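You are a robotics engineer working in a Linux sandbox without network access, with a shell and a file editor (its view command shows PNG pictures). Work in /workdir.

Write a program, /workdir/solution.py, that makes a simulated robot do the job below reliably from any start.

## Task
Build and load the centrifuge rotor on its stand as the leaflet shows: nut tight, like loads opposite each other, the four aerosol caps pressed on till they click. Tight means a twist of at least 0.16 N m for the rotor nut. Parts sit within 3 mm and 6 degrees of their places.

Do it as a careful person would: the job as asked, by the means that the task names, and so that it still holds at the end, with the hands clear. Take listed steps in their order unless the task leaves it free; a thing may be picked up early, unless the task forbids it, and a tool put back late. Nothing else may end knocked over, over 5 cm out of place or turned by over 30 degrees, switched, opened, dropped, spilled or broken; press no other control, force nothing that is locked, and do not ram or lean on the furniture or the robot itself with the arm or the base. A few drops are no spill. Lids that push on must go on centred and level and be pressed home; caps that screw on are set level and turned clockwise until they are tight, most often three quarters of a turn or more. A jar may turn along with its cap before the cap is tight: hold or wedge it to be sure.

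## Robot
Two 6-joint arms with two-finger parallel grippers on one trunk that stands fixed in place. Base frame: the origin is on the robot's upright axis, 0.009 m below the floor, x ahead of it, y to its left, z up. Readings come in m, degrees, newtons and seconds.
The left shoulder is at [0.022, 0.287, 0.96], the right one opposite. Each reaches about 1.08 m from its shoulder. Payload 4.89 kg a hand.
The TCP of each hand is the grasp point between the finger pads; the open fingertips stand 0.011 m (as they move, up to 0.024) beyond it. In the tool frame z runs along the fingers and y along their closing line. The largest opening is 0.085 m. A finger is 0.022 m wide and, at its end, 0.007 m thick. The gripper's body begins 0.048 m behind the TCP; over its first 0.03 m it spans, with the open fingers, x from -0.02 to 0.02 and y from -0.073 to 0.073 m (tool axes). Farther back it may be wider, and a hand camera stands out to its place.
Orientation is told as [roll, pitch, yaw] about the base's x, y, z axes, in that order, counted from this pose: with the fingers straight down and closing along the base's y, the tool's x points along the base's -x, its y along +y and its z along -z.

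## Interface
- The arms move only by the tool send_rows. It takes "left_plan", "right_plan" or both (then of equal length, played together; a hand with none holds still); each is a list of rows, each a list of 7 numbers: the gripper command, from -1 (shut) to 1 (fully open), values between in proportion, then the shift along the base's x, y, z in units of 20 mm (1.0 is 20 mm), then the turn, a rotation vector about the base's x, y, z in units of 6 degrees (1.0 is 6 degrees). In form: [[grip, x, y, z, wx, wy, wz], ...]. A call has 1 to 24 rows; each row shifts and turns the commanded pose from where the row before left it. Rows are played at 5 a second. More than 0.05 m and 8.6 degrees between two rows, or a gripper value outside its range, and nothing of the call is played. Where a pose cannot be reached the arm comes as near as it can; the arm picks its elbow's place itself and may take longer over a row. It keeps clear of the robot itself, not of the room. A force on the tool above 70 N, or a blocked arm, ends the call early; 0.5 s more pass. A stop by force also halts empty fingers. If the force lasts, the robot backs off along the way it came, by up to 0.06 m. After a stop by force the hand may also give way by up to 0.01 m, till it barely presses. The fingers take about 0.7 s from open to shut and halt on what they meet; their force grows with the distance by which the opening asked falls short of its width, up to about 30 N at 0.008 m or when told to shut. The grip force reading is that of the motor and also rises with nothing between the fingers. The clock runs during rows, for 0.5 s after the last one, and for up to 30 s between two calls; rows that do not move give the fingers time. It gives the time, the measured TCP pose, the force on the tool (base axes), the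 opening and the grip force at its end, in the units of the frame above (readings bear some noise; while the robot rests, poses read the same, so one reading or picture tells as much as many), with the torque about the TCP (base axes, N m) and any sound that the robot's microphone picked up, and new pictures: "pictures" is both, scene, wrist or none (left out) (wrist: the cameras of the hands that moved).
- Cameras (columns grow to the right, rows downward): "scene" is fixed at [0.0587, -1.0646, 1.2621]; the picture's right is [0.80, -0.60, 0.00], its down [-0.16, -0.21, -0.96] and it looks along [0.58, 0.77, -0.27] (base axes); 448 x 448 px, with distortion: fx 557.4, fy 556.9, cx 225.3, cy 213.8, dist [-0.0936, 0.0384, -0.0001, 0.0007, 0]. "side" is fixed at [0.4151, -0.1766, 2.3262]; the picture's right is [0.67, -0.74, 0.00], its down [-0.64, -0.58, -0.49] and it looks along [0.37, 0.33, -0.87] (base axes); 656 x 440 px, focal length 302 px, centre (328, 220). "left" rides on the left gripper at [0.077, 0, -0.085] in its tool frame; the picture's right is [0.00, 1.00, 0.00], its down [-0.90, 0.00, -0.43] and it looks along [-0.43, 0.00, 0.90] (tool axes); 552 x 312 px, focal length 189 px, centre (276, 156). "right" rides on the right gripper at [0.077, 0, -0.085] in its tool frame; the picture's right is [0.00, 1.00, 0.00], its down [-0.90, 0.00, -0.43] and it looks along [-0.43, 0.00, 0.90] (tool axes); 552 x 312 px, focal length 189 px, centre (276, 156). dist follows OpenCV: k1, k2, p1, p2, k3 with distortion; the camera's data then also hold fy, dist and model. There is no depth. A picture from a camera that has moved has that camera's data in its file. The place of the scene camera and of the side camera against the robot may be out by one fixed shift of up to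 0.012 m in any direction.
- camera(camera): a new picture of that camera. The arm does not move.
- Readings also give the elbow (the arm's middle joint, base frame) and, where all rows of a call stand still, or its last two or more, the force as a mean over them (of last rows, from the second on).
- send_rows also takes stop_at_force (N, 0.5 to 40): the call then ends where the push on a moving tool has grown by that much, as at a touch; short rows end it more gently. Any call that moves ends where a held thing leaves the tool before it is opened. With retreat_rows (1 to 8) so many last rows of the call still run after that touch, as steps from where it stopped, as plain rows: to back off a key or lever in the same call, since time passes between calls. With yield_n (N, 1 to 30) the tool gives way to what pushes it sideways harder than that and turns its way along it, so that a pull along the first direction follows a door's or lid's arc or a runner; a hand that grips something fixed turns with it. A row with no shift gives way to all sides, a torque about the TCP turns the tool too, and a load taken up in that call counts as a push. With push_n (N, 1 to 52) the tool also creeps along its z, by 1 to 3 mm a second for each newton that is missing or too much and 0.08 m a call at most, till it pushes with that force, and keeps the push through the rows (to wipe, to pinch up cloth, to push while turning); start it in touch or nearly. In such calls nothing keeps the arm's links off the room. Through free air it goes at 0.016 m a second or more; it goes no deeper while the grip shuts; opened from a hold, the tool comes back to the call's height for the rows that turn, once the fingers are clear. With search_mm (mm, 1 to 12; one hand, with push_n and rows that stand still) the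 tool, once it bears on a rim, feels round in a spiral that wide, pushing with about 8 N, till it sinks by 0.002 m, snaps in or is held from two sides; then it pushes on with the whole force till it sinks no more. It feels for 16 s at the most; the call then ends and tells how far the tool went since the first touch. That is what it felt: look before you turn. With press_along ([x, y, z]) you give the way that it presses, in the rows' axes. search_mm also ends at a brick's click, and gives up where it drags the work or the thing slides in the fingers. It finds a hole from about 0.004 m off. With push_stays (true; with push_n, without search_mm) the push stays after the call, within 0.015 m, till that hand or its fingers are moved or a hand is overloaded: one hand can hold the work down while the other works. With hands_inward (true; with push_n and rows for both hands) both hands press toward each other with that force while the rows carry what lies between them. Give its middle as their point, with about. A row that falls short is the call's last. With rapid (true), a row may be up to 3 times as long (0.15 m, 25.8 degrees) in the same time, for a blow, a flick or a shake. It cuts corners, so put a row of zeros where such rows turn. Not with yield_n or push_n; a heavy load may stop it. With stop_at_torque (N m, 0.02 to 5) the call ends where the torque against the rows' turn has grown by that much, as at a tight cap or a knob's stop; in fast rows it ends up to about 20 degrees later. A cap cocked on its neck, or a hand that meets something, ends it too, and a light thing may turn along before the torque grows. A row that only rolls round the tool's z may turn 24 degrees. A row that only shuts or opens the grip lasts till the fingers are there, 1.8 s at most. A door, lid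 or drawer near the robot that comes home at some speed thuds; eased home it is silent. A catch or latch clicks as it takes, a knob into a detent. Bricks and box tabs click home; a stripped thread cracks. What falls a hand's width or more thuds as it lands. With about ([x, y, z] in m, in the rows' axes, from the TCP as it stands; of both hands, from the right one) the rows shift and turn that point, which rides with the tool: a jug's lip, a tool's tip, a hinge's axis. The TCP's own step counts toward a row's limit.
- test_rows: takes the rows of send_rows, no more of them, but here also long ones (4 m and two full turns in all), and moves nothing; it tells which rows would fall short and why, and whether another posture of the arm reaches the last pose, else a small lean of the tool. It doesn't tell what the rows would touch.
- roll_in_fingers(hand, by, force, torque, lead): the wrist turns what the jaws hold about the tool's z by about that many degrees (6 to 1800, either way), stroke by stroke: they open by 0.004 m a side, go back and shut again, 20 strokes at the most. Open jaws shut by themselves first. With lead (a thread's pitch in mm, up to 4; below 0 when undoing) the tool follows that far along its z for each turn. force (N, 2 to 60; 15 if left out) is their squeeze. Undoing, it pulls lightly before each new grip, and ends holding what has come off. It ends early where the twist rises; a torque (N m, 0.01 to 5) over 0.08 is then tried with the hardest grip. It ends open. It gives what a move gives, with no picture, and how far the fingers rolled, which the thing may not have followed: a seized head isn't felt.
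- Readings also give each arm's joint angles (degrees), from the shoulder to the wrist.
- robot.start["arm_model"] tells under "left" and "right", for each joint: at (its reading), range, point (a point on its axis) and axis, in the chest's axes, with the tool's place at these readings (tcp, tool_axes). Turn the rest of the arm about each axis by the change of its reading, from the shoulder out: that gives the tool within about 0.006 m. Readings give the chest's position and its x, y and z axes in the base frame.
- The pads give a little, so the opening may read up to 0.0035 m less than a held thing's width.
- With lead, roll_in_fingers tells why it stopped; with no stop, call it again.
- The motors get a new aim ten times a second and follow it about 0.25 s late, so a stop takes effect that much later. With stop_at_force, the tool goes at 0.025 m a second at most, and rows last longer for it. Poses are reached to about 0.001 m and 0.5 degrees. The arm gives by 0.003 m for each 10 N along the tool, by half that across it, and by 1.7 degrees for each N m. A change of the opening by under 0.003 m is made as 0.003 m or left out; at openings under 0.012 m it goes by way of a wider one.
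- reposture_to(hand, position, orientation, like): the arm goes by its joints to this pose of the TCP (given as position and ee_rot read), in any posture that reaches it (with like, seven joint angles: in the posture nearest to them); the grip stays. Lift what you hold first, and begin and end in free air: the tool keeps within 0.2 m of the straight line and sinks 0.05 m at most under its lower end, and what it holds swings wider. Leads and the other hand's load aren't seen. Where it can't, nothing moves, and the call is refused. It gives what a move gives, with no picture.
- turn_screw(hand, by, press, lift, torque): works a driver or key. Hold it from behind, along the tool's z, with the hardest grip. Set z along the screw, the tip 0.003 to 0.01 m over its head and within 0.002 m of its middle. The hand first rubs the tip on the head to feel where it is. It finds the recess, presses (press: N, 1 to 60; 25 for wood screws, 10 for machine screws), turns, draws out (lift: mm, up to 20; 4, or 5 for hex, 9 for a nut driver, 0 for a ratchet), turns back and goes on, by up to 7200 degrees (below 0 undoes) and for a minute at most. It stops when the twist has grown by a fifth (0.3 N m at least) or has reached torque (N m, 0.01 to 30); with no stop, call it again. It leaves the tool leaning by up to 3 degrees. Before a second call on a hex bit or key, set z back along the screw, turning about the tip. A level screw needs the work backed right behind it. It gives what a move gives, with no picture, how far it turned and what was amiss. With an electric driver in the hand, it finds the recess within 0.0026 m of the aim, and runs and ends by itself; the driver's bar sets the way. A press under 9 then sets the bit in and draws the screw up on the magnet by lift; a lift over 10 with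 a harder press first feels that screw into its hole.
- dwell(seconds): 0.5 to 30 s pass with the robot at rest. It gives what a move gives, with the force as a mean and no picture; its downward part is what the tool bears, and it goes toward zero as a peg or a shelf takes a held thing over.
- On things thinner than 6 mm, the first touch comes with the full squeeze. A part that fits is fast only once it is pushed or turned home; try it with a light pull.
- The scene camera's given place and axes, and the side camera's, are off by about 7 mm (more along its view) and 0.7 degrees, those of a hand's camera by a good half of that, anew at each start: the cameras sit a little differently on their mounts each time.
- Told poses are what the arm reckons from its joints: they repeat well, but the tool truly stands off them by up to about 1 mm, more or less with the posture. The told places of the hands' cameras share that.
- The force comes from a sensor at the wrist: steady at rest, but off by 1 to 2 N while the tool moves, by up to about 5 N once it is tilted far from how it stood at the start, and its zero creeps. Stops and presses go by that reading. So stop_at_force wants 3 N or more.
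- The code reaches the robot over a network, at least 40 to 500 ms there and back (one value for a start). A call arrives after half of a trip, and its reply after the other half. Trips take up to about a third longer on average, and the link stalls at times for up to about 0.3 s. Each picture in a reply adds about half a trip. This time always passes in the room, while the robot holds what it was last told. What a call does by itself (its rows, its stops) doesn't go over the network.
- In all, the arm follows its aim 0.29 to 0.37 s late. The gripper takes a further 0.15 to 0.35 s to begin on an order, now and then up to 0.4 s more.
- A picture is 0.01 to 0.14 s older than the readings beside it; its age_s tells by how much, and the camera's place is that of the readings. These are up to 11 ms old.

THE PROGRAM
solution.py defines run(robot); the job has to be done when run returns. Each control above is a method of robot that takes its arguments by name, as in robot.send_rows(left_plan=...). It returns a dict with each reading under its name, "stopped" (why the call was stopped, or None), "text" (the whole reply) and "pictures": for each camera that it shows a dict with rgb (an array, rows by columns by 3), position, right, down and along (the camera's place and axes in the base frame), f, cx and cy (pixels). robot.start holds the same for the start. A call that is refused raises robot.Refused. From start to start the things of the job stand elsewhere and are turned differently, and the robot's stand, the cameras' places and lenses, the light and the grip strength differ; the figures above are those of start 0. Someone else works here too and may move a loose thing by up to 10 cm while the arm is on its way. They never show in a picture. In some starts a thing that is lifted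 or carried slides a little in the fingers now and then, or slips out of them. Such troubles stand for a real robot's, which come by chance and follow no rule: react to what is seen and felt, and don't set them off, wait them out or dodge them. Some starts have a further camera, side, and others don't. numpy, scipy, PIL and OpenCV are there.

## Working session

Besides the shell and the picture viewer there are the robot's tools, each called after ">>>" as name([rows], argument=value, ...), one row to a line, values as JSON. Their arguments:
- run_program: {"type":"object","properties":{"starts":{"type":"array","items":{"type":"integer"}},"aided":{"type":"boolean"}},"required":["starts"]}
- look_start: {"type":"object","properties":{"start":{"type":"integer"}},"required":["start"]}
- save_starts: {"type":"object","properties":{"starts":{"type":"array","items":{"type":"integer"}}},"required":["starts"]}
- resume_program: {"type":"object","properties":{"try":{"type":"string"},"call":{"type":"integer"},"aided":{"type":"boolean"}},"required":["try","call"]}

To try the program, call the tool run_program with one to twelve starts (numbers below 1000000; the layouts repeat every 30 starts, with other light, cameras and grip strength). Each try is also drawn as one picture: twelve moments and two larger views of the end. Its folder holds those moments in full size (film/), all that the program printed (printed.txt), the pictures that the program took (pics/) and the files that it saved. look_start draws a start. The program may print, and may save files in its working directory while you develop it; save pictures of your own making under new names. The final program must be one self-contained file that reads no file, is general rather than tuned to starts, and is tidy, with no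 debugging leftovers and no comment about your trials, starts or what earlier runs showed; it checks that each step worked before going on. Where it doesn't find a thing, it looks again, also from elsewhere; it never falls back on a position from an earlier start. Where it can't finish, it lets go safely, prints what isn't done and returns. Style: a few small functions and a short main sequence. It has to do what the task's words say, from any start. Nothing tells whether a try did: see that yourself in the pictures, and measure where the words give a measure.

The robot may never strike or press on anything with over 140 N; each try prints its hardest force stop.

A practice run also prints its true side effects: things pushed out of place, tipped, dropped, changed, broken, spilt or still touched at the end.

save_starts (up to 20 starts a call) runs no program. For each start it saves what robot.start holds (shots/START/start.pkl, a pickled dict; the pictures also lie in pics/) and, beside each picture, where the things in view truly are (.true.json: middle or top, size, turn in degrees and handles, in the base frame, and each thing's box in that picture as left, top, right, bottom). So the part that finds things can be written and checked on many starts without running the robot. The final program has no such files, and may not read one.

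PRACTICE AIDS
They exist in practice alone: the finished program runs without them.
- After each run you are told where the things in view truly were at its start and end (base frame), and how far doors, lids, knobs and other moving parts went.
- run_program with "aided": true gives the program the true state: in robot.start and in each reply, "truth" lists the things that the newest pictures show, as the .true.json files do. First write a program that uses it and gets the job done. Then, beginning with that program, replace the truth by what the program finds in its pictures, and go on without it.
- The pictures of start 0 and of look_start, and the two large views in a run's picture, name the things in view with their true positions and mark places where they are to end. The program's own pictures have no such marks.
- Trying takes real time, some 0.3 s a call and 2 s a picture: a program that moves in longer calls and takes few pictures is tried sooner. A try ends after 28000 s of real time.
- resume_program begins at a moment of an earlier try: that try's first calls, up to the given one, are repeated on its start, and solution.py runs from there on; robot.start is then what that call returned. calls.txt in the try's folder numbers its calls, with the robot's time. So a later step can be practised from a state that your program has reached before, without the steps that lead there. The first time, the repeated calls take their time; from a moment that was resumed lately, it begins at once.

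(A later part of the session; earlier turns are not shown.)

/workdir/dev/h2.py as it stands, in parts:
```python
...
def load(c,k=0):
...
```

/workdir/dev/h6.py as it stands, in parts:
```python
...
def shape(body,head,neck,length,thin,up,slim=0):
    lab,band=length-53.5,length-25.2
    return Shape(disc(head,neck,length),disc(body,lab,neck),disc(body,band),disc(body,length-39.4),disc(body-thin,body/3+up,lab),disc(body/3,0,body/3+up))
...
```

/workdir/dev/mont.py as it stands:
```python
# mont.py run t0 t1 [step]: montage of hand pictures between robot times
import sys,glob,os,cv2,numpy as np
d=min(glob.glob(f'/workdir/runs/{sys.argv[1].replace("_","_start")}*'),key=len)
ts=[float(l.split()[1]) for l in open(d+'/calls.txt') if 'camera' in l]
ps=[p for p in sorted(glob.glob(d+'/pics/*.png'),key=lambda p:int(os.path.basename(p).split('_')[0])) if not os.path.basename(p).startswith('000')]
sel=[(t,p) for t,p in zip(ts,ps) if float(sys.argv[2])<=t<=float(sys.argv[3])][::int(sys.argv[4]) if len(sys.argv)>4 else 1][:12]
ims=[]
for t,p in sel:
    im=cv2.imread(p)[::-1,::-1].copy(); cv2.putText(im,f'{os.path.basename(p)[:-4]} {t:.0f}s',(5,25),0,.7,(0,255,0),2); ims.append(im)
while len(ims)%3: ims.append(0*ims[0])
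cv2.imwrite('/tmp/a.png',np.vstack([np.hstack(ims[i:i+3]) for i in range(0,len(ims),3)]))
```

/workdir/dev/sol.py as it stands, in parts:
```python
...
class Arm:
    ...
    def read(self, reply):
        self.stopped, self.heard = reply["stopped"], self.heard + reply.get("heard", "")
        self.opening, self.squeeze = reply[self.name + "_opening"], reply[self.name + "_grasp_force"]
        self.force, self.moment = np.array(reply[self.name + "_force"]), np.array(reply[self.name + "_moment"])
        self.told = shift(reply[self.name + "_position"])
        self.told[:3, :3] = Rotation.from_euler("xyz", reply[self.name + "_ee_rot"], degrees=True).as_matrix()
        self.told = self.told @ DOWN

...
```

View /tmp/end.png

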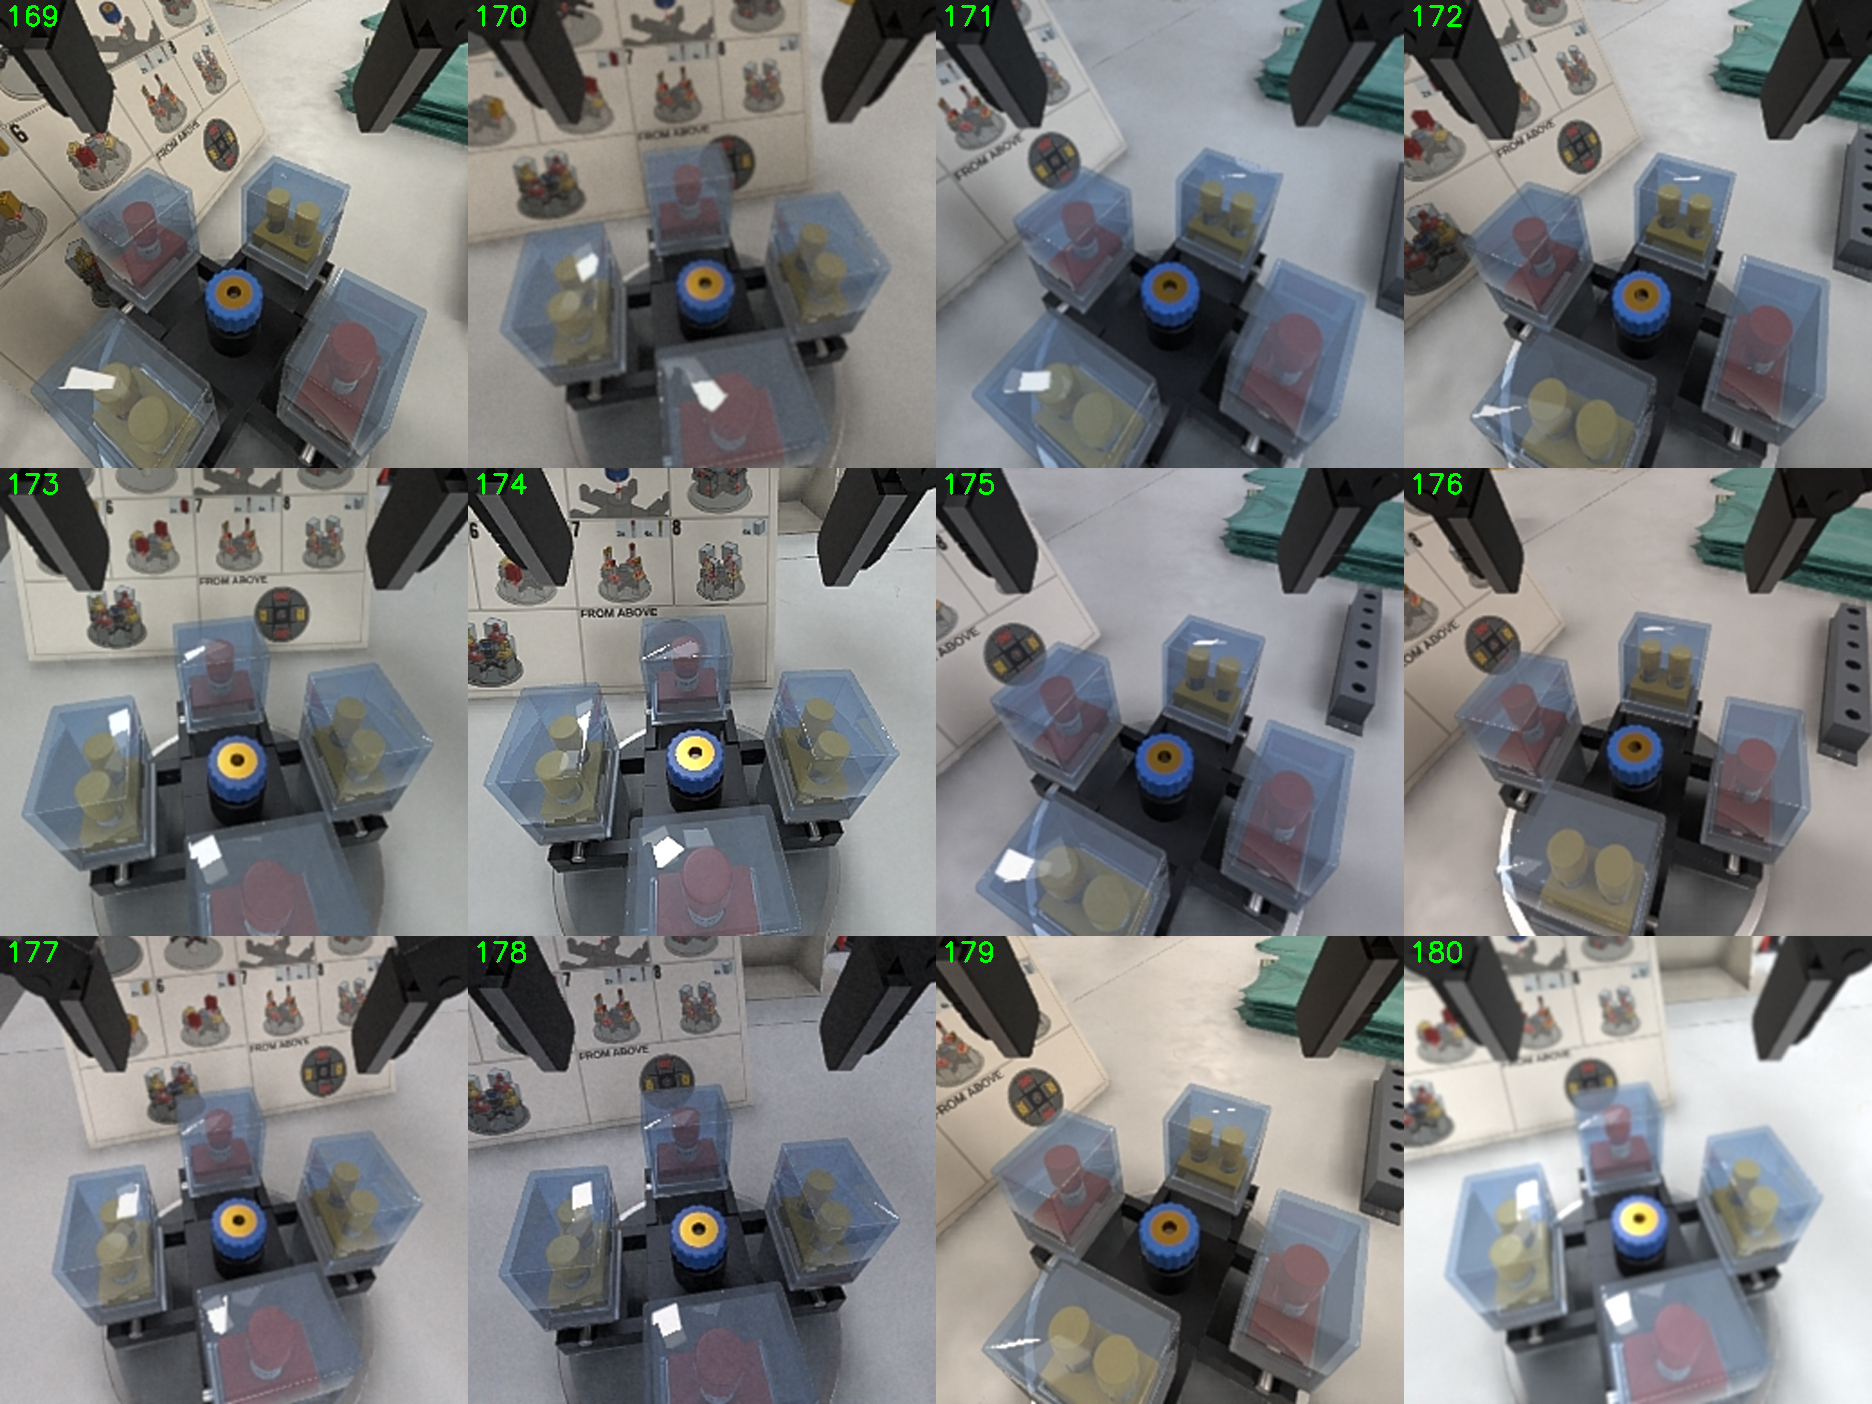

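```bash
cd /workdir/dev; cat > rec.py <<'EOF'
import glob,os,json,sys,numpy as np,cv2
ev=[]
for d in sorted(glob.glob(f'/workdir/runs/{sys.argv[1]}_*')):
    ts=[float(l.split()[1]) for l in open(d+'/calls.txt') if 'camera' in l]
    ps=[p for p in sorted(glob.glob(d+'/pics/*.png'),key=lambda p:int(os.path.basename(p).split('_')[0])) if not os.path.basename(p).startswith('000')]
    z=[json.load(open(p[:-4]+'.json')) for p in ps]
    z=[j.get('position',j.get('pos'))[2]-0.74 for j in z]
    hi=[i for i in range(17,len(z)) if z[i]>0.297 and i+2<len(z) and min(z[i+1],z[i+2])>0.268]
    hi=[i for i in hi if i-1 not in hi]
    print(d[-3:],len(ts),len(ps),[(i,round(ts[i]),[round(v*1000) for v in z[i:i+3]]) for i in hi])
    ev+=[(d[-3:],ts[i],ps[i-2:i+1]) for i in hi]
rows=[]
for s,t,pp in ev:
    r=np.hstack([cv2.resize(cv2.imread(p)[::-1,::-1][:,90:-90],(310,260),interpolation=cv2.INTER_AREA) for p in pp]); cv2.putText(r,f'{s} {t:.0f}s',(5,22),0,.7,(0,255,0),2); rows.append(r)
if len(rows)%2: rows.append(0*rows[0])
for k in range(0,len(rows),12): cv2.imwrite(f'/tmp/r{k//12}.png',np.vstack([np.hstack(rows[i:i+2]) for i in range(k,min(k+12,len(rows)),2)]))
EOF
python3 rec.py 035
```

```text
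169 140 140 [(123, 940, [309, 284, 284])]
170 156 156 [(145, 1014, [330, 331, 290])]
171 148 148 [(108, 863, [333, 332, 280])]
172 129 129 [(106, 759, [337, 337, 296]), (111, 802, [338, 338, 295]), (116, 849, [339, 339, 296]), (119, 876, [297, 297, 272])]
173 135 135 [(22, 114, [313, 288, 288]), (83, 740, [302, 299, 272]), (88, 771, [299, 298, 271]), (93, 799, [299, 298, 270]), (98, 826, [324, 323, 277]), (103, 863, [343, 342, 304]), (113, 974, [334, 335, 298]), (121, 1080, [300, 300, 276]), (125, 1113, [300, 300, 276]), (130, 1156, [300, 300, 276])]
174 187 187 [(23, 107, [309, 284, 284]), (68, 583, [308, 282, 282]), (137, 1007, [318, 319, 271]), (162, 1238, [309, 309, 271])]
175 129 129 [(97, 712, [314, 313, 268]), (107, 783, [334, 334, 297])]
176 136 136 [(51, 443, [304, 278, 278]), (111, 780, [331, 331, 297])]
177 138 138 [(105, 767, [327, 327, 284]), (110, 812, [324, 324, 281])]
178 162 162 [(33, 369, [304, 280, 280]), (127, 930, [305, 280, 279]), (141, 1029, [332, 332, 286])]
179 132 132 [(85, 678, [302, 303, 274]), (100, 774, [329, 329, 282]), (115, 899, [346, 345, 302]), (127, 1033, [304, 303, 281])]
180 131 131 [(89, 644, [303, 302, 273]), (94, 666, [331, 330, 281])]
```

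```bash
cd /workdir/dev; python3 - <<'EOF'
s=open('rec.py').read()
s=s.replace("    z=[j.get(","""    J=z
    def aim(j):
        r=np.array(j['along'])+np.array(j['down'])*(110-156)/189; p=np.array(j.get('position',j.get('pos'))); t=(0.77-p[2])/r[2]; return p+t*r,t*np.linalg.norm(r)
    A=[aim(j) for j in J]
    z=[j.get(""")
s=s.replace("if z[i]>0.297 and i+2<len(z) and min(z[i+1],z[i+2])>0.268]","if i+2<len(z) and all(np.linalg.norm(A[i][0]-A[k][0])<0.02 and A[k][1]>0.26 for k in (i,i+1,i+2))]")
open('rec.py','w').write(s)
EOF
python3 rec.py 035; ls /tmp/r?.png
```

```text
169 140 140 [(123, 940, [309, 284, 284])]
170 156 156 [(60, 502, [296, 279, 279]), (117, 824, [295, 278, 278]), (130, 900, [278, 278, 278])]
171 148 148 [(22, 131, [296, 281, 281]), (110, 899, [280, 280, 279])]
172 129 129 []
173 135 135 []
174 187 187 [(23, 107, [309, 284, 284]), (51, 458, [282, 283, 283]), (68, 583, [308, 282, 282])]
175 129 129 []
176 136 136 [(51, 443, [304, 278, 278])]
177 138 138 []
178 162 162 [(33, 369, [304, 280, 280]), (70, 584, [295, 280, 279]), (127, 930, [305, 280, 279])]
179 132 132 []
180 131 131 []
/tmp/r0.png
/tmp/r1.png
/tmp/r2.png
```

View /tmp/r0.png

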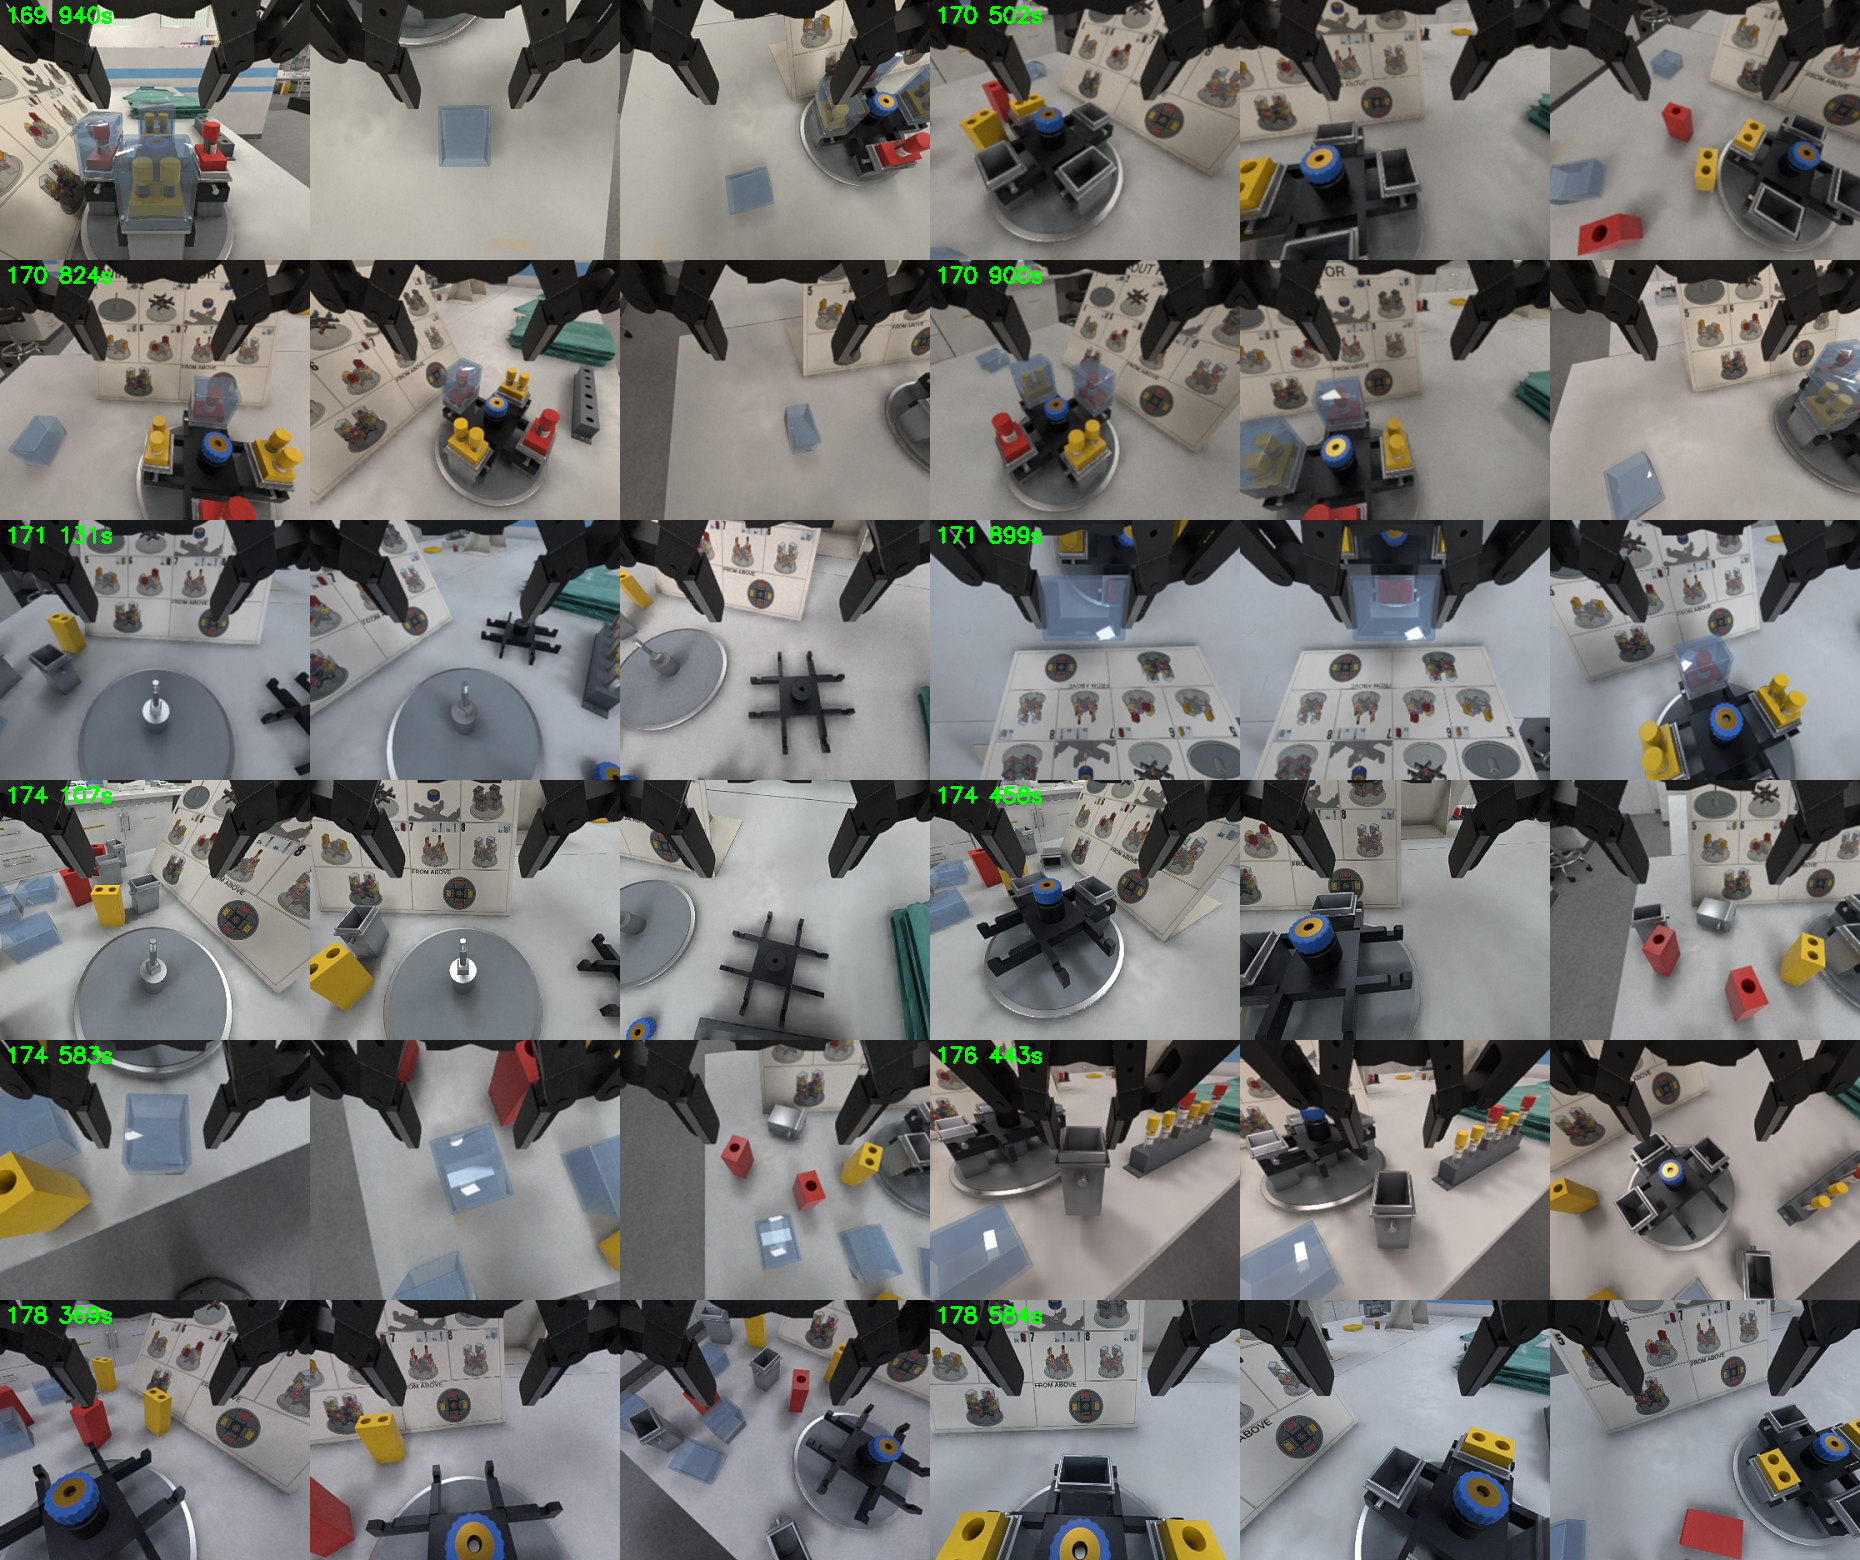

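```bash
cd /workdir/dev; python3 mont.py 035_171 850 960; python3 - <<'EOF'
import cv2,numpy as np
a=cv2.imread('/tmp/a.png'); b=cv2.imread('/tmp/r1.png')[:,:930]
b=cv2.copyMakeBorder(b,0,0,0,a.shape[1]-930,cv2.BORDER_CONSTANT)
cv2.imwrite('/tmp/b.png',cv2.resize(np.vstack([a,b]),None,fx=.8,fy=.8,interpolation=cv2.INTER_AREA))
EOF
awk '$2>858 && $2<945' /workdir/runs/035_start171/calls.txt | awk '{printf "%s%s ", $2, substr($4,1,1)}'; echo; cmp /workdir/solution.py /workdir/runs/035_start171/solution.py && echo same file
```

```text
860.1s 862.9s 863.2c 864.8s 865.0c 871.2s 876.1s 877.9s 879.6s 881.4s 883.2s 884.9s 886.7s 888.5s 890.0s 891.8s 893.0s 898.4s 898.7c 900.6s 900.9c 903.6s 904.0c 912.9s 913.3c 915.0s 917.4s 917.7c 920.0s 926.0s 928.0s 928.4c 932.4s 933.9s 935.5s 935.8c 941.0s 941.4c 942.7s 
same file
```

View /tmp/b.png

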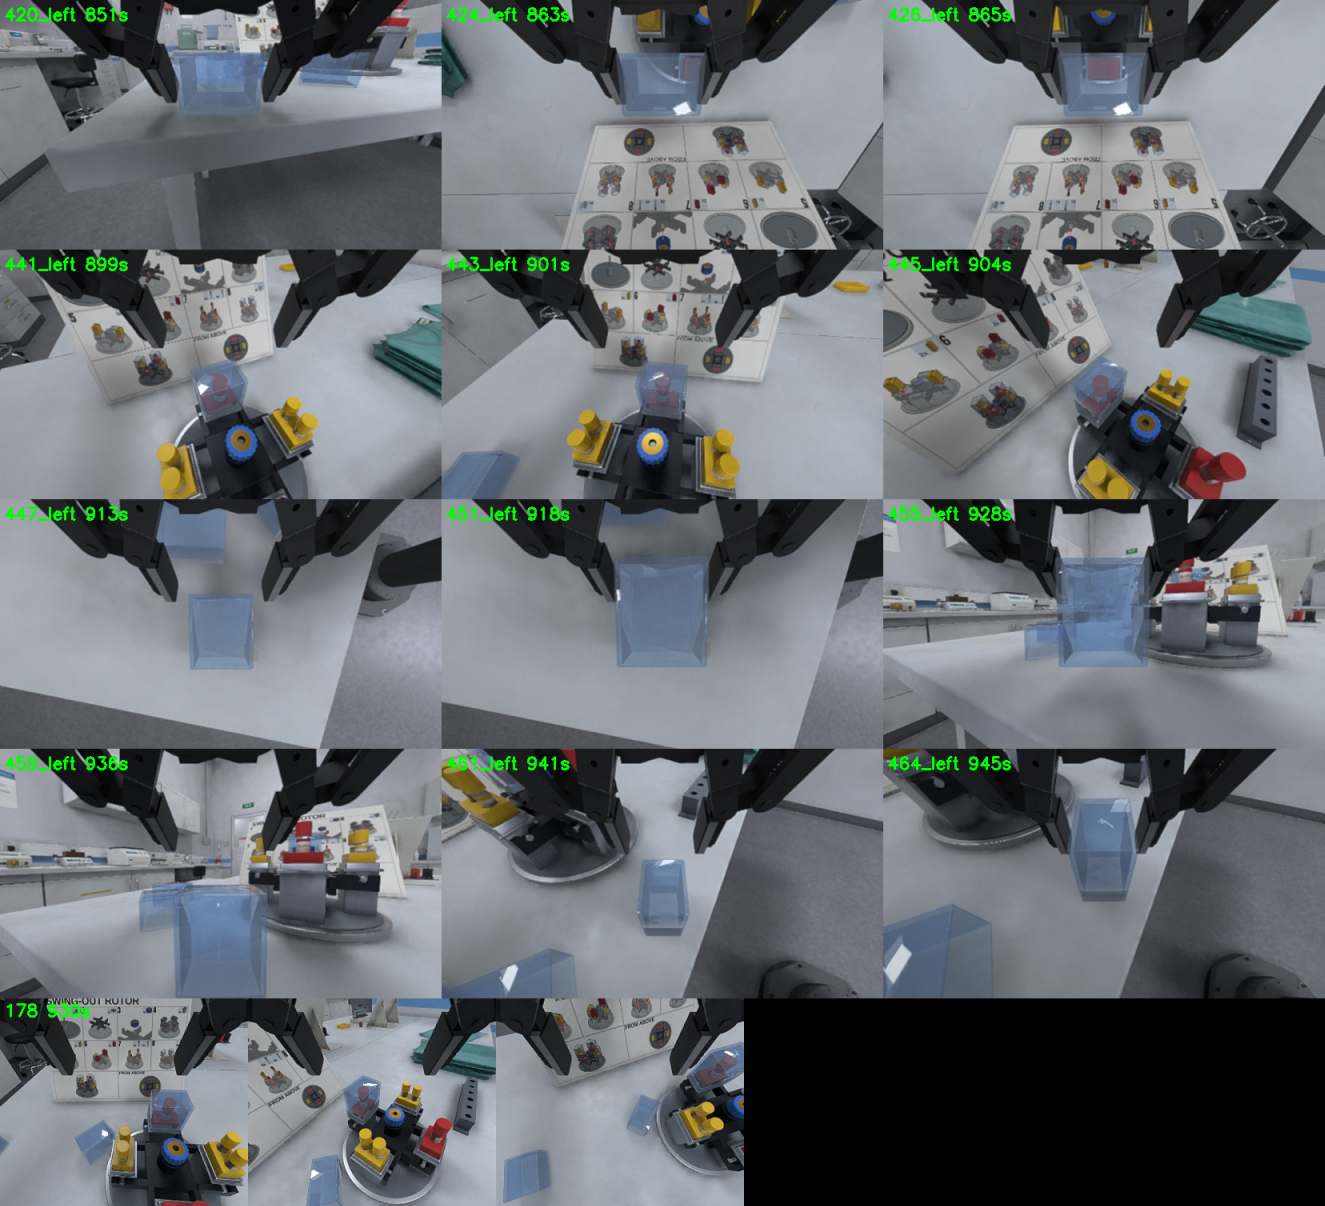

